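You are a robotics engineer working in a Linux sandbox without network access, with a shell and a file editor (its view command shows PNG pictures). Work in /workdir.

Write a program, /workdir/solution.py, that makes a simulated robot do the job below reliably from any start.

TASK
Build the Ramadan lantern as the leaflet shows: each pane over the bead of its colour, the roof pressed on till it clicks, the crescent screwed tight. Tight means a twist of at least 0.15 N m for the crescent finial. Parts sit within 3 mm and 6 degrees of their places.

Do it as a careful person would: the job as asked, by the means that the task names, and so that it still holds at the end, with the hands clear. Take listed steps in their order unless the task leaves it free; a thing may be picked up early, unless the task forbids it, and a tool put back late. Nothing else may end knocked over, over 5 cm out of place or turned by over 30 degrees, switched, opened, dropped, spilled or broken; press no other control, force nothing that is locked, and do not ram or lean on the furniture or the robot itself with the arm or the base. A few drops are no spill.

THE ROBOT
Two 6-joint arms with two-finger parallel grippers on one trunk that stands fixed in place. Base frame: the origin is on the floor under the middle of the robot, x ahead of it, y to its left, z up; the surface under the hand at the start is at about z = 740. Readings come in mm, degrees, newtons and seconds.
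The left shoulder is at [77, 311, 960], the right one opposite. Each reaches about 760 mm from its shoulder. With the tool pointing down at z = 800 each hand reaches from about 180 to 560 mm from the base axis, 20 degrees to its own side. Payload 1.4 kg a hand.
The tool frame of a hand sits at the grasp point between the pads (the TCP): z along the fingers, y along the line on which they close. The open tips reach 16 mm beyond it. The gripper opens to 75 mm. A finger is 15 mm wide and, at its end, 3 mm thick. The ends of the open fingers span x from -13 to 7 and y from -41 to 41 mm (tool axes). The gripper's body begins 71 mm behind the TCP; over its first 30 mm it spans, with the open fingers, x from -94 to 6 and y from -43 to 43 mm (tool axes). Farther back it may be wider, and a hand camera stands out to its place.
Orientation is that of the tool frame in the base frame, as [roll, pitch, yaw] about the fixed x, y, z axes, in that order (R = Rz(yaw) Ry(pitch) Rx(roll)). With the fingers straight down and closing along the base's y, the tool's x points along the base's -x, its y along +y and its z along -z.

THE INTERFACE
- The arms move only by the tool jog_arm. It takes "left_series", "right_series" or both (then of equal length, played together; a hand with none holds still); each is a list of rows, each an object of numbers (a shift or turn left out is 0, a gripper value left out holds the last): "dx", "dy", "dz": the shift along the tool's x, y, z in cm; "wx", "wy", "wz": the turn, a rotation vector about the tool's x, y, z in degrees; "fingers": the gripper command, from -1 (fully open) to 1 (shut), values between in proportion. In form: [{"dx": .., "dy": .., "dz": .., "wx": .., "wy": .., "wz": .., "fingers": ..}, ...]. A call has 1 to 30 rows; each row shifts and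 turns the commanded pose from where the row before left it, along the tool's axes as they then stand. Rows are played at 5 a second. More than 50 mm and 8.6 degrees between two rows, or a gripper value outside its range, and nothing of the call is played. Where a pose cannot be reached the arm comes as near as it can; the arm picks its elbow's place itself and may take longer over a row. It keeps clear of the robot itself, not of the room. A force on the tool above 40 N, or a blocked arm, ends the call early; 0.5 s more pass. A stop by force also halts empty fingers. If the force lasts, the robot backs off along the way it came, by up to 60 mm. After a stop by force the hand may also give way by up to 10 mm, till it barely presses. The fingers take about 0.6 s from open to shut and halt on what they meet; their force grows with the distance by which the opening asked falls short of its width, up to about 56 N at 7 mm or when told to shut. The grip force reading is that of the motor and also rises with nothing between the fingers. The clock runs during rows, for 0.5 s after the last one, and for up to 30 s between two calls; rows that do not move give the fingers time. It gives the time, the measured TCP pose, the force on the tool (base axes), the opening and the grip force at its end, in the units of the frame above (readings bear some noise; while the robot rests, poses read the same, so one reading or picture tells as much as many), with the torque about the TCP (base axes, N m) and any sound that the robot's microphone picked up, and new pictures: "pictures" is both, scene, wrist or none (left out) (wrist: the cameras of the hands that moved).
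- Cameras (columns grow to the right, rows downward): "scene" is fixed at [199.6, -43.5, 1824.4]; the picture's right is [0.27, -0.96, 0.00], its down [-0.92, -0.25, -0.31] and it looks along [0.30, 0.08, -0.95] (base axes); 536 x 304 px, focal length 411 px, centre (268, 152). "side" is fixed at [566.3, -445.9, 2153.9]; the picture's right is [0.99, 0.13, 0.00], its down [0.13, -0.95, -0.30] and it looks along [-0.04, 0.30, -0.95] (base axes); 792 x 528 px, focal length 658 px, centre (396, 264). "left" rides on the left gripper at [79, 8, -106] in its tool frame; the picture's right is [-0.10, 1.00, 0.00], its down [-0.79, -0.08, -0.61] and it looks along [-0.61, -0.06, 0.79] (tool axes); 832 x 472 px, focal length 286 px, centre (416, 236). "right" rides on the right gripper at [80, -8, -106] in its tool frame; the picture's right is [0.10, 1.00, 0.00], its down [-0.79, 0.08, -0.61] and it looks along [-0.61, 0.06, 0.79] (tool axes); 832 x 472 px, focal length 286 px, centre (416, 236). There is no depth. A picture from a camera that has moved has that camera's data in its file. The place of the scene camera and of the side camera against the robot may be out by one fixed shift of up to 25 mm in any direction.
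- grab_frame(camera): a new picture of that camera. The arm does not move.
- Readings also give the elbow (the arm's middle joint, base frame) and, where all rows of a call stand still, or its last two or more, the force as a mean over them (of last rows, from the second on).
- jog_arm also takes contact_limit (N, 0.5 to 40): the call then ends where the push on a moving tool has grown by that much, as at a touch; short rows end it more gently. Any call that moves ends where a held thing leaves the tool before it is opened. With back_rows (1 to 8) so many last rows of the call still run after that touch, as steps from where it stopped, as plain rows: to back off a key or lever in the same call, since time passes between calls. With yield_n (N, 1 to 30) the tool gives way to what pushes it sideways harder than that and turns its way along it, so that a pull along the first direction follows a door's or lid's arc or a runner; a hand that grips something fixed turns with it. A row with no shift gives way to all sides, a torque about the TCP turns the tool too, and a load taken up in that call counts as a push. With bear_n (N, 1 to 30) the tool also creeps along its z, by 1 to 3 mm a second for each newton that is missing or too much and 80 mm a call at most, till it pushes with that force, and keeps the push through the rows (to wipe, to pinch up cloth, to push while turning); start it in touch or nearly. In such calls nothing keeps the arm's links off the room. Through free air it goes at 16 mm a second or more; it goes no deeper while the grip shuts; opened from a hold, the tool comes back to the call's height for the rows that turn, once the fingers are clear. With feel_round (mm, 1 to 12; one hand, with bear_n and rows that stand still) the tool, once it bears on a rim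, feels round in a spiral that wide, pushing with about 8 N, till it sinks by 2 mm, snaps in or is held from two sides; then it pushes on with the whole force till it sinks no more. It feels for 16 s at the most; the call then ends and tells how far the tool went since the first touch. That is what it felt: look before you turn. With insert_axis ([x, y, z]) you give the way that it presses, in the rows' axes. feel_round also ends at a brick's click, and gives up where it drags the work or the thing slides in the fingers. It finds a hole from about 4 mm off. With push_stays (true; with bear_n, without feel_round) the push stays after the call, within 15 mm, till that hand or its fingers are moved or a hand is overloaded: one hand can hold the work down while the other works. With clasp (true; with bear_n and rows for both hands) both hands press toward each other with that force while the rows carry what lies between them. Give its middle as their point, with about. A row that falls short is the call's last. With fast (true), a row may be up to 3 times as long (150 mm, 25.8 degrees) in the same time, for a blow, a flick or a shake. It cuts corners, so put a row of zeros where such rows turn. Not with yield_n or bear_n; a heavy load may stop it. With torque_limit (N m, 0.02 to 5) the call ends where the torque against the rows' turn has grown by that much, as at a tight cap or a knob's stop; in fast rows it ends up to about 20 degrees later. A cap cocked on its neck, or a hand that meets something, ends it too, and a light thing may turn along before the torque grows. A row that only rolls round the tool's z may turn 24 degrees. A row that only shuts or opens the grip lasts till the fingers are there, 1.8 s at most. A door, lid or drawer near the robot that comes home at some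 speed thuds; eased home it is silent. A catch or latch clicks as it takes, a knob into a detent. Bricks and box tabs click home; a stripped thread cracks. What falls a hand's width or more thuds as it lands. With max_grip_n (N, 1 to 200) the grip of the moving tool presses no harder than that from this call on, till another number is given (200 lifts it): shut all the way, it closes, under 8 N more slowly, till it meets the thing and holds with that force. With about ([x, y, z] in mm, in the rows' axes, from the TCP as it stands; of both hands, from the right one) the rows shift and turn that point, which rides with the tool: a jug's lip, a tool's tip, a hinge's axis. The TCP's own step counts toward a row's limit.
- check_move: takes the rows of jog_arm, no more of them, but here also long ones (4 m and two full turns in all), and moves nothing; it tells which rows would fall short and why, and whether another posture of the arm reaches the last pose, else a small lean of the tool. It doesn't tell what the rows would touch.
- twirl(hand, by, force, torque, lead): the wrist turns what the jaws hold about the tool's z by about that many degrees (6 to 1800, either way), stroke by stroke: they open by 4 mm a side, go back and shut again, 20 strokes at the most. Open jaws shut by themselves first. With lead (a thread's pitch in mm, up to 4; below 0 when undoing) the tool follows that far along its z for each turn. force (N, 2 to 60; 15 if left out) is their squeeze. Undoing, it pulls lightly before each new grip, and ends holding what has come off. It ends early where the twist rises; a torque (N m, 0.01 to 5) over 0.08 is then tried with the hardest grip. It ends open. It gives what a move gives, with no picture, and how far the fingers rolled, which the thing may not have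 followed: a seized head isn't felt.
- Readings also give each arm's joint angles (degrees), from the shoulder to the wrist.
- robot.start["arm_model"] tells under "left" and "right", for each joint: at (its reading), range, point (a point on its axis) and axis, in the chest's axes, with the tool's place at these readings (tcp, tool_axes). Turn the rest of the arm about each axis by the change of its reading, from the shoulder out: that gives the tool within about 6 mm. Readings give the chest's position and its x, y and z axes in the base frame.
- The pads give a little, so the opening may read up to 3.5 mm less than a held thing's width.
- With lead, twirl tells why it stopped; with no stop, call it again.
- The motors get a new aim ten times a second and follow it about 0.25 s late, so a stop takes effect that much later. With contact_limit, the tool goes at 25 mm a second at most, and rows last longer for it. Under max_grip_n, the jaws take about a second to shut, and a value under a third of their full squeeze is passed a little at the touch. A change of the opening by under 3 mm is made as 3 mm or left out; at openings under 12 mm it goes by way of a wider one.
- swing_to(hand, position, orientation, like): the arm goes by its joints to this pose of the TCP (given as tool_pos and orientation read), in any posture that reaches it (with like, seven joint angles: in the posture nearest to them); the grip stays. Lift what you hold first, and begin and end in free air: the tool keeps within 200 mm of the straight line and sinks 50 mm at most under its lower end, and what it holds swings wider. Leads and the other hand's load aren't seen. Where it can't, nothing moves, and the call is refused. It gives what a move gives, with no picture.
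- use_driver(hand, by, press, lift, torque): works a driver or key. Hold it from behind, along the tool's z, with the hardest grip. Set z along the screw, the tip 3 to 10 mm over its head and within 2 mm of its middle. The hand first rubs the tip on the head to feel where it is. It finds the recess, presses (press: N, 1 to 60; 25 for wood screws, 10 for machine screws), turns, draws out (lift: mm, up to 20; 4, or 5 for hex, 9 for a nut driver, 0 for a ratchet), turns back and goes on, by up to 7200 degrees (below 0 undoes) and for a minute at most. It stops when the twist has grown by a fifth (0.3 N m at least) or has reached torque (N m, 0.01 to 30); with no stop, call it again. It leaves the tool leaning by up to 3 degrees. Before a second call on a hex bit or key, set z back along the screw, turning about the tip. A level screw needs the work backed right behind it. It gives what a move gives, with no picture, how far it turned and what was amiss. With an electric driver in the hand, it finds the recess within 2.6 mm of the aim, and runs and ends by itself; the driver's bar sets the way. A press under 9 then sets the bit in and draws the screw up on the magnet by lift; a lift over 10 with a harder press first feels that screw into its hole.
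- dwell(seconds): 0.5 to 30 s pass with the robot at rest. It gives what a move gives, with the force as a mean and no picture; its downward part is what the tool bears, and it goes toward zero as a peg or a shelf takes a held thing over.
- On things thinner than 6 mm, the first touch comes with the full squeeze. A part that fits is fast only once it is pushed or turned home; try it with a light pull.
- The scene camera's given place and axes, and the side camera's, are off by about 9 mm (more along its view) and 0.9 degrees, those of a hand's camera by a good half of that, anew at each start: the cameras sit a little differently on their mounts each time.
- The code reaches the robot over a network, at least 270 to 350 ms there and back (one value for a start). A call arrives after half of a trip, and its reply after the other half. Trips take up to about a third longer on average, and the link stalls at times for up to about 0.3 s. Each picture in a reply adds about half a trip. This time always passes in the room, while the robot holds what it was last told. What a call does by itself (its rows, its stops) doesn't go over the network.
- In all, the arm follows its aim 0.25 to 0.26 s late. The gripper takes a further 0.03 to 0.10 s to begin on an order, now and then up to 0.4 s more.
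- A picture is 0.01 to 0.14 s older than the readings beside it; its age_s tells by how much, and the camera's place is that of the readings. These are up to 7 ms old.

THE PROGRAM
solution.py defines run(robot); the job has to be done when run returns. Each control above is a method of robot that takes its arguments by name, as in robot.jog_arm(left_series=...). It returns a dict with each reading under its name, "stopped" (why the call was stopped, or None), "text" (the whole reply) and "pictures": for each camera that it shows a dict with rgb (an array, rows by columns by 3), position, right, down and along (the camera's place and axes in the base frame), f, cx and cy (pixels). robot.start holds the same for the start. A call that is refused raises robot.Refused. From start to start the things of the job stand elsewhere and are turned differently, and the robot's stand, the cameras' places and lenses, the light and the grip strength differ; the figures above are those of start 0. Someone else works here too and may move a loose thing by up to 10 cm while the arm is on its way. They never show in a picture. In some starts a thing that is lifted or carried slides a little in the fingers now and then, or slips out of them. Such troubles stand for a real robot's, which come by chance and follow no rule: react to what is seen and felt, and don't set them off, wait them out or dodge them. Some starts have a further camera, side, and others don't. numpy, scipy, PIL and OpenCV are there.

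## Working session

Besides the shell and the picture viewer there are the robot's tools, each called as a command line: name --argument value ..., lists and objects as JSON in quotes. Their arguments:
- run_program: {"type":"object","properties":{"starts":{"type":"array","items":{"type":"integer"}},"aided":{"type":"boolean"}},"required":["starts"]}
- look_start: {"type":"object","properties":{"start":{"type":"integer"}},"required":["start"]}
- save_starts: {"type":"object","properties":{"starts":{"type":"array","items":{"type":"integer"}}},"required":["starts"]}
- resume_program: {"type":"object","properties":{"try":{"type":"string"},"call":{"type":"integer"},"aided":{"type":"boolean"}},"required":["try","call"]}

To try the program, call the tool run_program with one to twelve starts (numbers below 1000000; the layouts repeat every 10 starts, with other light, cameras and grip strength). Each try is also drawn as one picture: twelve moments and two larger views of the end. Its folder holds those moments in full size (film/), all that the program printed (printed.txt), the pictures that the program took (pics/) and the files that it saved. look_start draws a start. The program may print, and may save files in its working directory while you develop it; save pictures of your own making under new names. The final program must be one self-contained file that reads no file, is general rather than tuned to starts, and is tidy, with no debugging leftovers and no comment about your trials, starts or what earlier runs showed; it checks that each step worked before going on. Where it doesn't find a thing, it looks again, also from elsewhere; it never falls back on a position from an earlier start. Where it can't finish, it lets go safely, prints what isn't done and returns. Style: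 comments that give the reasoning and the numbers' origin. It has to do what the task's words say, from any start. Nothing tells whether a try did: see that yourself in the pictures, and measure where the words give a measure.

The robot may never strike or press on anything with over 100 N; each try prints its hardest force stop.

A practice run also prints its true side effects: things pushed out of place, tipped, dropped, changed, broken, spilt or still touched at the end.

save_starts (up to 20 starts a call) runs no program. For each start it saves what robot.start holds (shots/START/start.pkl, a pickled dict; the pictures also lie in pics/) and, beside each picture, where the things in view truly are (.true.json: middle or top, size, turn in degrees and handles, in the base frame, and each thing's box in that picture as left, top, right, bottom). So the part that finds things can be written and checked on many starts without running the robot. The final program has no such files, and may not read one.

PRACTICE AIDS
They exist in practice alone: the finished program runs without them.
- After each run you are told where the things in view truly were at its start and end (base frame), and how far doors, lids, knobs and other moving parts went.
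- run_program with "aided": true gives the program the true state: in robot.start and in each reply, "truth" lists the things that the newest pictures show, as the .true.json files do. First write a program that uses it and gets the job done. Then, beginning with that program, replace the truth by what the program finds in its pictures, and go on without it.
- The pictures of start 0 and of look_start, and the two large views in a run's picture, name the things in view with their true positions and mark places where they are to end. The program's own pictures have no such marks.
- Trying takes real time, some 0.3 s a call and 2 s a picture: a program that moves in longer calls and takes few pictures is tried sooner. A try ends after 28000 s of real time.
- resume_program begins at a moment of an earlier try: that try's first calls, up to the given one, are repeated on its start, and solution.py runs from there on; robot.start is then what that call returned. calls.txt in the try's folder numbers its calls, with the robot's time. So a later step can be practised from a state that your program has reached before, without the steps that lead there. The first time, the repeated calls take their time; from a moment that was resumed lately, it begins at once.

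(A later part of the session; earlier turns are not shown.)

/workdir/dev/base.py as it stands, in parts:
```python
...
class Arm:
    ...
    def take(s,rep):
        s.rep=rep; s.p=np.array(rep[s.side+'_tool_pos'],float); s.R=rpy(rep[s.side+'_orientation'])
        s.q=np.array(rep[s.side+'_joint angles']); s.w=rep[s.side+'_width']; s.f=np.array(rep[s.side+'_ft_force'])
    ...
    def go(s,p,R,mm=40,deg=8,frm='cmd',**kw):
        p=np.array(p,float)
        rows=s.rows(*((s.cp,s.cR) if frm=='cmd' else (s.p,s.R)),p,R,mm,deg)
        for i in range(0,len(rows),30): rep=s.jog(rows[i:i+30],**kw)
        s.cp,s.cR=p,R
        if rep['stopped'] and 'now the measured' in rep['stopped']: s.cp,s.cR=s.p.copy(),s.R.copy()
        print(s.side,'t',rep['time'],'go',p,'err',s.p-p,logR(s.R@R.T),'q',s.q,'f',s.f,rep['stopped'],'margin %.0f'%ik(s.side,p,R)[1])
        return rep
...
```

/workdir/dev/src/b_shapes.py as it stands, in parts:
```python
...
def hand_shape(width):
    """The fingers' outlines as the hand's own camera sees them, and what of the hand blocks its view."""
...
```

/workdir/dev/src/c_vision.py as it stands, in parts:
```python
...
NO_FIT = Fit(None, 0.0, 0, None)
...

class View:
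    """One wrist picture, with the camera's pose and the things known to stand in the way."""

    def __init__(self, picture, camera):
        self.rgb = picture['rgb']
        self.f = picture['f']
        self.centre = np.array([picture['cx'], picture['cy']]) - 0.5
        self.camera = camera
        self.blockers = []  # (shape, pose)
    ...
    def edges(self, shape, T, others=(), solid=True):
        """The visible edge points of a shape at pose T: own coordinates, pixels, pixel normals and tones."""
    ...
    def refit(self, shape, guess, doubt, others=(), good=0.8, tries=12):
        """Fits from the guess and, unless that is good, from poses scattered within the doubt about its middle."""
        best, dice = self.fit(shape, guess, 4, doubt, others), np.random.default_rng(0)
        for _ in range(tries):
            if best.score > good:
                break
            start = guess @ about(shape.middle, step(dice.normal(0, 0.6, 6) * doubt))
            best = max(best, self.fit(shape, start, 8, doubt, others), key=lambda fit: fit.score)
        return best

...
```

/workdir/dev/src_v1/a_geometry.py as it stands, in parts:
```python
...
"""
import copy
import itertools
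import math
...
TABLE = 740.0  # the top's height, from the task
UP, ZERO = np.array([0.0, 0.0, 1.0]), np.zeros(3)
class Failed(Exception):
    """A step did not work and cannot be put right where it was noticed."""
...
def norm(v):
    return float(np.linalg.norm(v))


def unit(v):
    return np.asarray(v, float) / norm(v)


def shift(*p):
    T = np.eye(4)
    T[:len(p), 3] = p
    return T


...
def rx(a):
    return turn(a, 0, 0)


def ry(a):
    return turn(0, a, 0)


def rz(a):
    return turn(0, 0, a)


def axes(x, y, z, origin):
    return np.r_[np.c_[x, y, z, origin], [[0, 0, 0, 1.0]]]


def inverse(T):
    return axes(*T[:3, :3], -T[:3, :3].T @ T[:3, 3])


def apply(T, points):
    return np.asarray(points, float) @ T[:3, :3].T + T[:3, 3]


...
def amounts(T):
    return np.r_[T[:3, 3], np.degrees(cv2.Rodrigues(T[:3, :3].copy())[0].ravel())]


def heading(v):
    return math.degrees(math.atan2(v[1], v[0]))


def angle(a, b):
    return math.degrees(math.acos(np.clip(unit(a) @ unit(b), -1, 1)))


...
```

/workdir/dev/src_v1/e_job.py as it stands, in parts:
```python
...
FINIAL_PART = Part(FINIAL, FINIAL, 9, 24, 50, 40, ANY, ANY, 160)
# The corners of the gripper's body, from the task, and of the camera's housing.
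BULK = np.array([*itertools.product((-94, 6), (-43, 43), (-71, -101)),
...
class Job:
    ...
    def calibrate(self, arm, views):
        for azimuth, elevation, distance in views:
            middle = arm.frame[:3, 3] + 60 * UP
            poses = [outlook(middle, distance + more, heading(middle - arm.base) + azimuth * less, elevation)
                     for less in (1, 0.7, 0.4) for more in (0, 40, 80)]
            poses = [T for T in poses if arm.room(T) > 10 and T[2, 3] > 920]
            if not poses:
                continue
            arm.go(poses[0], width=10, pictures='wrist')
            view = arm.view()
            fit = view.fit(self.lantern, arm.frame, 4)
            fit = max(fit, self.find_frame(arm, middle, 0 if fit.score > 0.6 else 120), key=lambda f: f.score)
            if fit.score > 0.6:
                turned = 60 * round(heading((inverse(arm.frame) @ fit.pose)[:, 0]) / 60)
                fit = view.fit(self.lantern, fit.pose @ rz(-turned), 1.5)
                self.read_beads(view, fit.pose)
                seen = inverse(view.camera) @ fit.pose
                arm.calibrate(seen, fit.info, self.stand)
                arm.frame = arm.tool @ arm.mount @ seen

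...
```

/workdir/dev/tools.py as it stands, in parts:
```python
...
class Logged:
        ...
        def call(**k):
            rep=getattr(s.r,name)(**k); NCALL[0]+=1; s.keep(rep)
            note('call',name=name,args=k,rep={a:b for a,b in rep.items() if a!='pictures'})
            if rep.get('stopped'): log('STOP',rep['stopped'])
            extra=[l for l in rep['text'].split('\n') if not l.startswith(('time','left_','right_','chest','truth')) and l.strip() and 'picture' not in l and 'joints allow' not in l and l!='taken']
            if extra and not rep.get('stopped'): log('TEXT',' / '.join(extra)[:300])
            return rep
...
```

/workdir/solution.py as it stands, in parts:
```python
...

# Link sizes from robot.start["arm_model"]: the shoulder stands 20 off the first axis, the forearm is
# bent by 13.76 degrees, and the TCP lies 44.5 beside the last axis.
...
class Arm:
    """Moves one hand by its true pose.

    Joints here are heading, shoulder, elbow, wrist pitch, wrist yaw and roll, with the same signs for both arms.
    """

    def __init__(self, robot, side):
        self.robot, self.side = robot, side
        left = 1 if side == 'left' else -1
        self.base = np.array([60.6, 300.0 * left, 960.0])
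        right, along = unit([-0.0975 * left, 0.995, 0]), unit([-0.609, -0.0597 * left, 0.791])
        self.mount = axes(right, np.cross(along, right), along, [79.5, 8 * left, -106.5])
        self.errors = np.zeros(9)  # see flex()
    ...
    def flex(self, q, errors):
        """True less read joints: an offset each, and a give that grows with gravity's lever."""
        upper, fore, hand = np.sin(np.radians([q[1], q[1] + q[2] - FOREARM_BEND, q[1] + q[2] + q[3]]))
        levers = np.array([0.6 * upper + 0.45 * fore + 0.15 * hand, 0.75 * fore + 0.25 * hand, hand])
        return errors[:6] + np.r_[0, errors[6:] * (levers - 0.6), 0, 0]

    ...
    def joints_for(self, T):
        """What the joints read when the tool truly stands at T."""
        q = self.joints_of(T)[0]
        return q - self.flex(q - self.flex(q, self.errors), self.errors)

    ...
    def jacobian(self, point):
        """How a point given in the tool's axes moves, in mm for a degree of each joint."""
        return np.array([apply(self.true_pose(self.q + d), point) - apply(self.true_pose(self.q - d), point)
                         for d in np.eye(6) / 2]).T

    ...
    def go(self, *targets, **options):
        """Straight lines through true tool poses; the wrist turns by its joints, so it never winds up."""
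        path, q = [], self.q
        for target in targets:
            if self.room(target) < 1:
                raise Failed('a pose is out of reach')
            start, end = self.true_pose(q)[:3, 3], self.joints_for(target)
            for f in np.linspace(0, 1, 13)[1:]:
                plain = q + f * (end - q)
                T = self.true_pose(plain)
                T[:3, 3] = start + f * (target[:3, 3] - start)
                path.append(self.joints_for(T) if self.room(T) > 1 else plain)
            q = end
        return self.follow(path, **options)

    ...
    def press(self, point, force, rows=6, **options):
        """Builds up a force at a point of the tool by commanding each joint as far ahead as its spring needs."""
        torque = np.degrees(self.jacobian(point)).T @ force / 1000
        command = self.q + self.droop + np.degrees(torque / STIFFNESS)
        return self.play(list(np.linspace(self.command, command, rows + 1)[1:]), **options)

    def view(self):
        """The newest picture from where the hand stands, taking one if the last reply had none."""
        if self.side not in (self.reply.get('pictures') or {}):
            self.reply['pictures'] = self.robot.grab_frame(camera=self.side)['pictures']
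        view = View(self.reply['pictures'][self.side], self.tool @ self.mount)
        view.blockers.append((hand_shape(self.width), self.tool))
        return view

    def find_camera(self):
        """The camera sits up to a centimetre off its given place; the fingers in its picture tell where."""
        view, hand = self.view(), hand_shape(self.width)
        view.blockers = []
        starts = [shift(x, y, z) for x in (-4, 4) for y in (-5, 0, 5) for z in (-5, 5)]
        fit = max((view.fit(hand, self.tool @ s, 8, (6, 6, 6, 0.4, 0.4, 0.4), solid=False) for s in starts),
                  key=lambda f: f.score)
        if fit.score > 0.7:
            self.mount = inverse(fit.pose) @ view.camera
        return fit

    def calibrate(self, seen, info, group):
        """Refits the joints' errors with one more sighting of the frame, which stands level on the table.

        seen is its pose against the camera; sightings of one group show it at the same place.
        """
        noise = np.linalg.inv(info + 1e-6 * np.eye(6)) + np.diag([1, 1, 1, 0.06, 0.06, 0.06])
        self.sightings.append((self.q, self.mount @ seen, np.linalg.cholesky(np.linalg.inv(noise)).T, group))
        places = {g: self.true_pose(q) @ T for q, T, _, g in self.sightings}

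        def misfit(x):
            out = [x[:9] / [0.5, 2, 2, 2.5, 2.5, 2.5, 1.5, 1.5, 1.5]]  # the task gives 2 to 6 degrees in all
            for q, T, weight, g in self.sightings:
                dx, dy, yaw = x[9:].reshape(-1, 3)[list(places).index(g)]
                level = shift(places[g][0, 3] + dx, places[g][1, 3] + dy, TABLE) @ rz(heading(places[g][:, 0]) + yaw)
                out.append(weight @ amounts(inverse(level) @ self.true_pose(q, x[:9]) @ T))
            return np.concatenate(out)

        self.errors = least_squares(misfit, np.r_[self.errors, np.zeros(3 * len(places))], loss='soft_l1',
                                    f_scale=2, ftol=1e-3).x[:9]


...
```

```bash
cd /workdir/dev
cat > src/d_arm.py <<'E'


# ---------------------------------------------------------------- one arm

# Link sizes from robot.start["arm_model"]: the shoulder stands 20 off the first axis, the forearm is
# bent by 13.76 degrees, and the TCP lies 44.5 beside the last axis.
SHOULDER_OUT, UPPER_ARM, FOREARM, FOREARM_BEND, WRIST, HAND, TCP_ASIDE = 20, 264, 252.2, 13.76, 74, 166.1, 44.5
JOINT_MIDDLES, JOINT_SPANS = np.array([0, 30, 0, 0, 0, 0]), np.array([120, 88, 165, 88, 88, 118])
# Friction leaves each joint about this far behind its command (degrees, command less reading at rest).
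FRICTION = np.array([0.22, 0.52, 0.46, 0.33, 0.28, 0.26])
STIFFNESS = np.array([80, 80, 80, 10, 10, 10])  # N m per radian, from the force and the lag when pressing
OPEN = 75.0
# The corners of the gripper's body, from the task, and of the camera's housing.
BULK = np.array([*itertools.product((-94, -44, 6), (-43, 0, 43), (-71, -101)),
                 *apply(shift(80, 0, -106) @ ry(-37.6), list(itertools.product((-24, 24), (-32, 0, 32), (-30, 4))))])


def fingers(width):
    """Points on both fingers: first the eight corners of their tips, then some along their slanting edges."""
    outline = ((6, 0, 16), (-8, 0, 16), (6, 3, 16), (-8, 3, 16), (-22, 4, -8), (8, 6, -15), (-37, 8, -30), (10, 19, -50))
    return np.array([(x, side * (y + width / 2), z) for x, y, z in outline for side in (1, -1)])


class Arm:
    """Moves one hand by its true pose.

    Joints here are heading, shoulder, elbow, wrist pitch, wrist yaw and roll, with the same signs for both arms.
    """

    def __init__(self, robot, side):
        self.robot, self.side = robot, side
        self.left = 1 if side == 'left' else -1
        self.base = np.array([60.6, 300.0 * self.left, 960.0])
        right, along = unit([-0.0975 * self.left, 0.995, 0]), unit([-0.609, -0.0597 * self.left, 0.791])
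        self.mount = axes(right, np.cross(along, right), along, [79.5, 8 * self.left, -106.5])
        self.errors = np.zeros(9)                   # see flex()
        self.lag = np.array([-FRICTION, FRICTION])  # command less reading after a turn backward, and forward
        self.sightings = []
        self.frame = None                           # where this arm takes the lantern to be
        self.part = self.held = None                # what it holds, and that part's pose in the tool's axes
        self.heard = ''
        self.read(robot.start)
        self.aim = self.reading

    # -- kinematics

    def pose_of(self, q):
        T = shift(*self.base) @ rz(q[0]) @ shift(SHOULDER_OUT) @ ry(q[1]) @ shift(0, 0, UPPER_ARM)
        T = T @ ry(q[2] - FOREARM_BEND) @ shift(0, 0, FOREARM) @ ry(q[3] + FOREARM_BEND) @ shift(0, 0, WRIST)
        return T @ rx(-q[4]) @ rz(q[5]) @ shift(TCP_ASIDE, 0, HAND)

    def joints_of(self, T):
        """The joints for a tool pose, and by how much the arm could stretch farther."""
        wrist = apply(T, [-TCP_ASIDE, 0, -HAND]) - self.base
        local = rz(-heading(wrist)) @ T
        yaw = math.degrees(math.asin(min(1, max(-1, local[1, 2]))))
        pitch = math.atan2(local[0, 2], local[2, 2]) % (2 * math.pi)
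        out = math.hypot(*wrist[:2]) - SHOULDER_OUT - WRIST * math.sin(pitch)
        up = wrist[2] - WRIST * math.cos(pitch)
        bend = math.acos(min(1, (out ** 2 + up ** 2 - UPPER_ARM ** 2 - FOREARM ** 2) / (2 * UPPER_ARM * FOREARM) + 1e-3 * (out < 12)))
        lean = math.atan2(out, up) - math.atan2(FOREARM * math.sin(bend), UPPER_ARM + FOREARM * math.cos(bend))
        shoulder, elbow, pitch = math.degrees(lean), math.degrees(bend) + FOREARM_BEND, math.degrees(pitch)
        roll = heading((rx(yaw) @ ry(-pitch) @ local)[:, 0])
        q = np.array([heading(wrist), shoulder, elbow, pitch - shoulder - elbow, yaw, roll])
        return q, UPPER_ARM + FOREARM - math.hypot(out, up)

    def flex(self, q, errors):
        """True less read joints: an offset each, and a give that grows with gravity's lever."""
        upper, fore, hand = np.sin(np.radians([q[1], q[1] + q[2] - FOREARM_BEND, q[1] + q[2] + q[3]]))
        levers = np.array([0.6 * upper + 0.45 * fore + 0.15 * hand, 0.75 * fore + 0.25 * hand, hand])
        return errors[:6] + np.array([0, *errors[6:] * (levers - 0.6), 0, 0])

    def true_pose(self, q, errors=None):
        return self.pose_of(q + self.flex(q, self.errors if errors is None else errors))

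    def joints_for(self, T):
        """What the joints read when the tool truly stands at T."""
        q = self.joints_of(T)[0]
        return q - self.flex(q - self.flex(q, self.errors), self.errors)

    def room(self, T):
        """What is left at a true pose to the nearest limit: mm of stretch, degrees of a joint or mm to the stand.

        The stand's bound is where check_move begins to warn of the robot's body.
        """
        q, stretch = self.joints_of(T)
        x, _, z = apply(T, BULK).T
        return min(stretch - 4, (JOINT_SPANS - abs(q - self.flex(q, self.errors) - JOINT_MIDDLES)).min(),
                   (x + np.maximum(z - 900, 0)).min() - 150)

    def ease(self, T):
        """How well a pose suits the arm; below zero it is out of reach."""
        room = self.room(T)
        return room if room < 2 else min(room, 20) * (1 - abs(self.joints_of(T)[0][4:]).sum() / 500)

    def jacobian(self, point):
        """How a point given in the tool's axes moves, in mm for a degree of each joint."""
        return np.array([apply(self.true_pose(self.q + d), point) - apply(self.true_pose(self.q - d), point)
                         for d in np.eye(6) / 2]).T

    @property
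    def tool(self):
        return self.true_pose(self.q)

    @property
    def command(self):
        return self.joints_of(self.aim)[0]

    # -- talking to the robot

    def read(self, reply):
        roll, pitch, yaw = reply[self.side + '_orientation']
        self.reply = reply
        self.reading = shift(*reply[self.side + '_tool_pos']) @ rz(yaw) @ ry(pitch) @ rx(roll)
        self.q = self.joints_of(self.reading)[0]  # finer than the joint readings, which are rounded
        self.width = reply[self.side + '_width']
        self.heard += ' '.join(line for line in reply['text'].splitlines() if 'heard' in line)

    def regain_aim(self):
        """Rows are steps from the commanded pose, so where that is in doubt it is set anew to the measured one."""
        self.aim = self.reading
        if 'now the measured' not in self.reply['text']:
            with contextlib.suppress(self.robot.Refused):
                self.read(self.robot.swing_to(hand=self.side, position=self.reply[self.side + '_tool_pos'],
                                              orientation=self.reply[self.side + '_orientation']))

    def play(self, commands, width=None, **options):
        """Sends joint commands as rows, 30 to a call. Returns whether a limit given in the options ended them."""
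        for first in range(0, len(commands), 30):
            rows, aim = [], self.aim
            for pose in map(self.pose_of, commands[first:first + 30]):
                x = amounts(inverse(aim) @ pose) / [10, 10, 10, 1, 1, 1]
                rows.append(dict(zip(('dx', 'dy', 'dz', 'wx', 'wy', 'wz'), map(float, x))))
                aim = pose
            if width is not None:
                rows[0]['fingers'] = 1 - 2 * float(width) / OPEN
            sent = {name: value for name, value in options.items() if first + 30 >= len(commands) or name != 'pictures'}
            self.read(self.robot.jog_arm(**{self.side + '_series': rows}, **sent))
            self.aim = aim
            trouble = self.reply['stopped'] or ('out of reach' in self.reply['text'] and 'the arm fell short')
            if trouble:
                self.regain_aim()
                if 'amount asked' in trouble:
                    return True
                raise Failed(trouble)
            if self.part and self.width < self.part.width - 8:
                raise Failed('it slipped out of the fingers')
        return False

    def bridge(self, command, least=1):
        """Rows from the present command to this one; a row takes 50 mm and 8.6 degrees at most."""
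        x = amounts(inverse(self.aim) @ self.pose_of(command))
        return list(np.linspace(self.command, command, 1 + least + int(max(norm(x[:3]) / 40, norm(x[3:]) / 7)))[1:])

    def follow(self, path, pace=1.0, **options):
        """Runs through a fine list of joint readings, leading each joint by its lag."""
        path = np.array([self.q, *path])
        poses = [self.pose_of(q) for q in path]
        moves = np.array([amounts(inverse(a) @ b) for a, b in zip(poses, poses[1:])])
        # A row is filled to about three quarters; the rest is left for the lead.
        cost = np.maximum(np.linalg.norm(moves[:, :3], axis=1) / 34, np.linalg.norm(moves[:, 3:], axis=1) / 6.5)
        along = np.r_[0, np.cumsum(cost / pace + 1e-6)]
        # Slower rows at both ends keep the soft arm from swinging.
        speeds = np.r_[0.45, np.ones(max(0, math.ceil(along[-1] - 0.75))), 0.3]
        times = np.r_[0, np.cumsum(speeds)] / speeds.sum() * along[-1]
        rows = np.array([np.interp(times, along, joint) for joint in path.T]).T
        lead, commands, aim = np.clip(self.command - self.q, *self.lag), [], self.aim
        for before, after in zip(rows, rows[1:]):
            lead = np.where(abs(after - before) > 0.02, np.where(after > before, *self.lag[::-1]), lead)
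            commands += self.bridge(after + lead)
            self.aim = self.pose_of(commands[-1])
        self.aim = aim
        stopped = self.play(commands + commands[-1:] * ('pictures' in options), **options)
        if not stopped and pace > 0.35:  # slower moves may end in touch; the others tell how far gravity drags
            missed = np.where(np.ptp(path, axis=0) > 1.5, path[-1] - self.q, 0)
            self.lag += 0.3 * np.clip(missed, -0.6, 0.6)
        return stopped

    def go(self, *targets, **options):
        """Straight lines through true tool poses; the wrist turns by its joints, so it never winds up."""
        path, q = [], self.q
        for target in targets:
            if self.room(target) < -1:
                raise Failed('a pose is out of reach')
            start, end = self.true_pose(q)[:3, 3], self.joints_for(target)
            for f in np.linspace(0, 1, 13)[1:]:
                plain = q + f * (end - q)
                T = self.true_pose(plain)
                T[:3, 3] = start + f * (target[:3, 3] - start)
                path.append(self.joints_for(T) if self.room(T) > -1 else plain)
            q = end
        return self.follow(path, **options)

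    def hold(self, **options):
        self.play([self.command], **options)

    def nudge(self, point, offset):
        """Moves a point of the tool a few mm by the three big joints alone, as the wrist's float in their friction.

        The step counts from the readings, so against something firm it builds up little force.
        """
        rates = self.jacobian(point)[:, :3]
        move = np.r_[np.linalg.solve(rates.T @ rates + np.eye(3), rates.T @ offset), 0, 0, 0]
        turning, way = abs(move) > 0.05, (move > 0).astype(int)
        aim = self.q + move
        self.play(self.bridge(np.where(turning, aim + self.lag[way, range(6)], self.command), 2))
        self.lag[way, range(6)] += np.where(turning, 0.45 * np.clip(aim - self.q, -0.5, 0.5), 0)
        self.lag = self.lag.mean(0) + np.outer([-1, 1], np.clip((self.lag[1] - self.lag[0]) / 2, 0.08, 0.9))

    def settle(self, point, target, within=0.7):
        """Brings a point of the tool onto a target in free air; its height matters less."""
        for _ in range(6):
            error = target - apply(self.tool, point)
            error[2] -= np.clip(error[2], -1, 1)
            if norm(error) < within:
                return
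            self.nudge(point, error)

    def sink(self, point, target):
        """Lowers a point of the tool in steps, steering it over the target. Returns how far above that it ends."""
        lag, gaps = self.lag.copy(), []
        for _ in range(16):
            error = target - apply(self.tool, point)
            gaps.append(-error[2])
            if gaps[-1] < 0.8 or (len(gaps) > 3 and gaps[-4] - gaps[-1] < 1.2):
                break
            self.nudge(point, np.clip(error - 0.5 * UP, [-2, -2, -3], 2))
        self.lag = lag  # what was learnt in touch does not hold in free air
        return gaps[-1]

    def press(self, point, force):
        """Builds up a force at a point of the tool by commanding each joint as far ahead as its spring needs."""
        torque = np.degrees(self.jacobian(point)).T @ force / 1000
        self.play(self.bridge(self.q + self.lag.mean(0) + np.degrees(torque / STIFFNESS), 3))

    def let_go(self, width):
        self.part = self.held = None
        self.hold(width=width)

    def points(self):
        """Points all round the hand and its load, in the tool's axes."""
        load = apply(self.held, self.part.shape.marks[::4, 0]) if self.part else ZERO[None]
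        return np.r_[BULK, fingers(OPEN), load]

    # -- the hand's camera

    def view(self):
        """The newest picture from where the hand stands, taking one if the last reply had none."""
        if self.side not in (self.reply.get('pictures') or {}):
            self.reply['pictures'] = self.robot.grab_frame(camera=self.side)['pictures']
        view = View(self.reply['pictures'][self.side], self.tool @ self.mount)
        view.blockers.append((hand_shape(self.width), self.tool))
        return view

    def find_camera(self):
        """The camera sits up to a centimetre off its given place; the fingers in its picture tell where."""
        view, hand = self.view(), hand_shape(self.width)
        view.blockers = []
        starts = [shift(x, y, z) for x in (-4, 4) for y in (-5, 0, 5) for z in (-5, 5)]
        fit = best_fit(view.fit(hand, self.tool @ s, 8, (6, 6, 6, 0.4, 0.4, 0.4), solid=False) for s in starts)
        if fit.score > 0.7:
            self.mount = inverse(fit.pose) @ view.camera
        return fit.score > 0.7

    def calibrate(self, seen, info, group):
        """Refits the joints' errors with one more sighting of the frame, which stands level on the table.

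        seen is its pose against the camera; sightings of one group show it at the same place.
        """
        noise = np.linalg.inv(info + 1e-6 * np.eye(6)) + np.diag([1, 1, 1, 0.06, 0.06, 0.06])
        self.sightings.append((self.q, self.mount @ seen, np.linalg.cholesky(np.linalg.inv(noise)).T, group))
        places = {g: self.true_pose(q) @ T for q, T, _, g in self.sightings}

        def misfit(x):
            out = [x[:9] / [0.5, 2, 2, 2.5, 2.5, 2.5, 1.5, 1.5, 1.5]]  # the task gives 2 to 6 degrees in all
            for q, T, weight, g in self.sightings:
                dx, dy, yaw = x[9:].reshape(-1, 3)[list(places).index(g)]
                level = shift(places[g][0, 3] + dx, places[g][1, 3] + dy, TABLE) @ rz(heading(places[g][:, 0]) + yaw)
                out.append(weight @ amounts(inverse(level) @ self.true_pose(q, x[:9]) @ T))
            return np.concatenate(out)

        self.errors = least_squares(misfit, np.r_[self.errors, np.zeros(3 * len(places))], loss='soft_l1',
                                    f_scale=2, ftol=1e-3).x[:9]
E
python - <<'E'
p='src/d_arm.py'; s=open(p).read()
s=s.replace('''        bend = math.acos(min(1, (out ** 2 + up ** 2 - UPPER_ARM ** 2 - FOREARM ** 2) / (2 * UPPER_ARM * FOREARM) + 1e-3 * (out < 12)))
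''','''        bend = math.acos(clamp((out ** 2 + up ** 2 - UPPER_ARM ** 2 - FOREARM ** 2) / (2 * UPPER_ARM * FOREARM)))
''').replace("math.asin(min(1, max(-1, local[1, 2])))","math.asin(clamp(local[1, 2]))")
open(p,'w').write(s)
p='src/a_geometry.py'; s=open(p).read()
s=s.replace("import copy\n","import contextlib\nimport copy\n")
s=s.replace('''def shift(*p):''','''def clamp(cosine):
    return min(1.0, max(-1.0, cosine))


def shift(*p):''').replace("math.acos(np.clip(unit(a) @ unit(b), -1, 1))","math.acos(clamp(unit(a) @ unit(b)))")
s=s.replace("    return np.r_[np.c_[x, y, z, origin], [[0, 0, 0, 1.0]]]\n","    T = np.eye(4)\n    T[:3] = np.transpose([x, y, z, origin])\n    return T\n")
open(p,'w').write(s)
p='src/c_vision.py'; s=open(p).read()
s=s.replace('''class View:''','''def best_fit(fits):
    return max(fits, key=lambda fit: fit.score, default=NO_FIT)


class View:''')
s=s.replace("best = max(best, self.fit(shape, start, 8, doubt, others), key=lambda fit: fit.score)","best = best_fit([best, self.fit(shape, start, 8, doubt, others)])")
open(p,'w').write(s)
E
grep -h "camera\|hand" ../runs/010_start10[34]/printed.txt | head; python - <<'E'
import json
for s in range(10):
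    T=json.load(open('/workdir/shots/%d/pics/000_scene.true.json'%s))['things']
    print(s,[(t['name'].split()[-1],*map(int,t['centre']),int(t['yaw']),t['tilt']) for t in T if any(k in t['name'] for k in('finial','dome','roof','frame'))])
E
```

```text
0 [('frame', 550, 26, 804, -114, 0), ('dome', 562, -397, 773, 117, 0), ('roof', 512, -251, 808, -111, 0), ('finial', 427, -448, 749, 22, 106), ('board', 493, -281, 746, -77, 0)]
1 [('frame', 557, 27, 804, 81, 0), ('dome', 504, -382, 768, 42, 22), ('roof', 492, -185, 808, -87, 0), ('finial', 432, -379, 756, 8, 124), ('board', 495, -237, 746, -87, 0)]
2 [('frame', 526, -15, 804, 114, 0), ('dome', 436, -422, 768, -24, 20), ('roof', 486, -247, 808, 139, 0), ('finial', 510, -383, 761, -16, 106), ('board', 535, -300, 746, -90, 0)]
3 [('frame', 564, -31, 804, -11, 0), ('dome', 515, -321, 773, -173, 0), ('roof', 401, -477, 803, -64, 6), ('finial', 378, -323, 753, 56, 88), ('board', 485, -346, 746, -84, 0)]
4 [('frame', 516, -16, 804, 88, 0), ('dome', 518, -421, 773, -132, 0), ('roof', 396, -270, 808, -59, 0), ('finial', 384, -438, 749, -109, 106), ('board', 485, -300, 746, -90, 0)]
5 [('frame', 521, -134, 804, -140, 0), ('dome', 596, -596, 768, 47, 22), ('roof', 465, -392, 808, 127, 0), ('finial', 426, -553, 749, -10, 106), ('board', 535, -450, 746, -90, 0)]
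6 [('frame', 557, 13, 804, -72, 0), ('dome', 530, -418, 773, -118, 0), ('roof', 393, -300, 807, -121, 9), ('finial', 415, -485, 753, -129, 88), ('board', 489, -359, 746, -97, 0)]
7 [('frame', 420, -155, 804, 116, 0), ('dome', 504, -575, 773, 171, 0), ('roof', 505, -421, 808, -101, 0), ('finial', 410, -515, 761, -166, 106), ('board', 496, -473, 746, -101, 0)]
8 [('frame', 464, -145, 804, 147, 0), ('dome', 549, -572, 773, 25, 2), ('roof', 436, -395, 808, 145, 0), ('finial', 576, -412, 753, -105, 87), ('board', 482, -452, 746, -95, 0)]
9 [('frame', 527, -68, 804, 47, 0), ('dome', 508, -488, 768, 89, 20), ('roof', 517, -289, 808, -174, 0), ('finial', 408, -404, 757, -56, 119), ('board', 501, -339, 746, -94, 0)]
```

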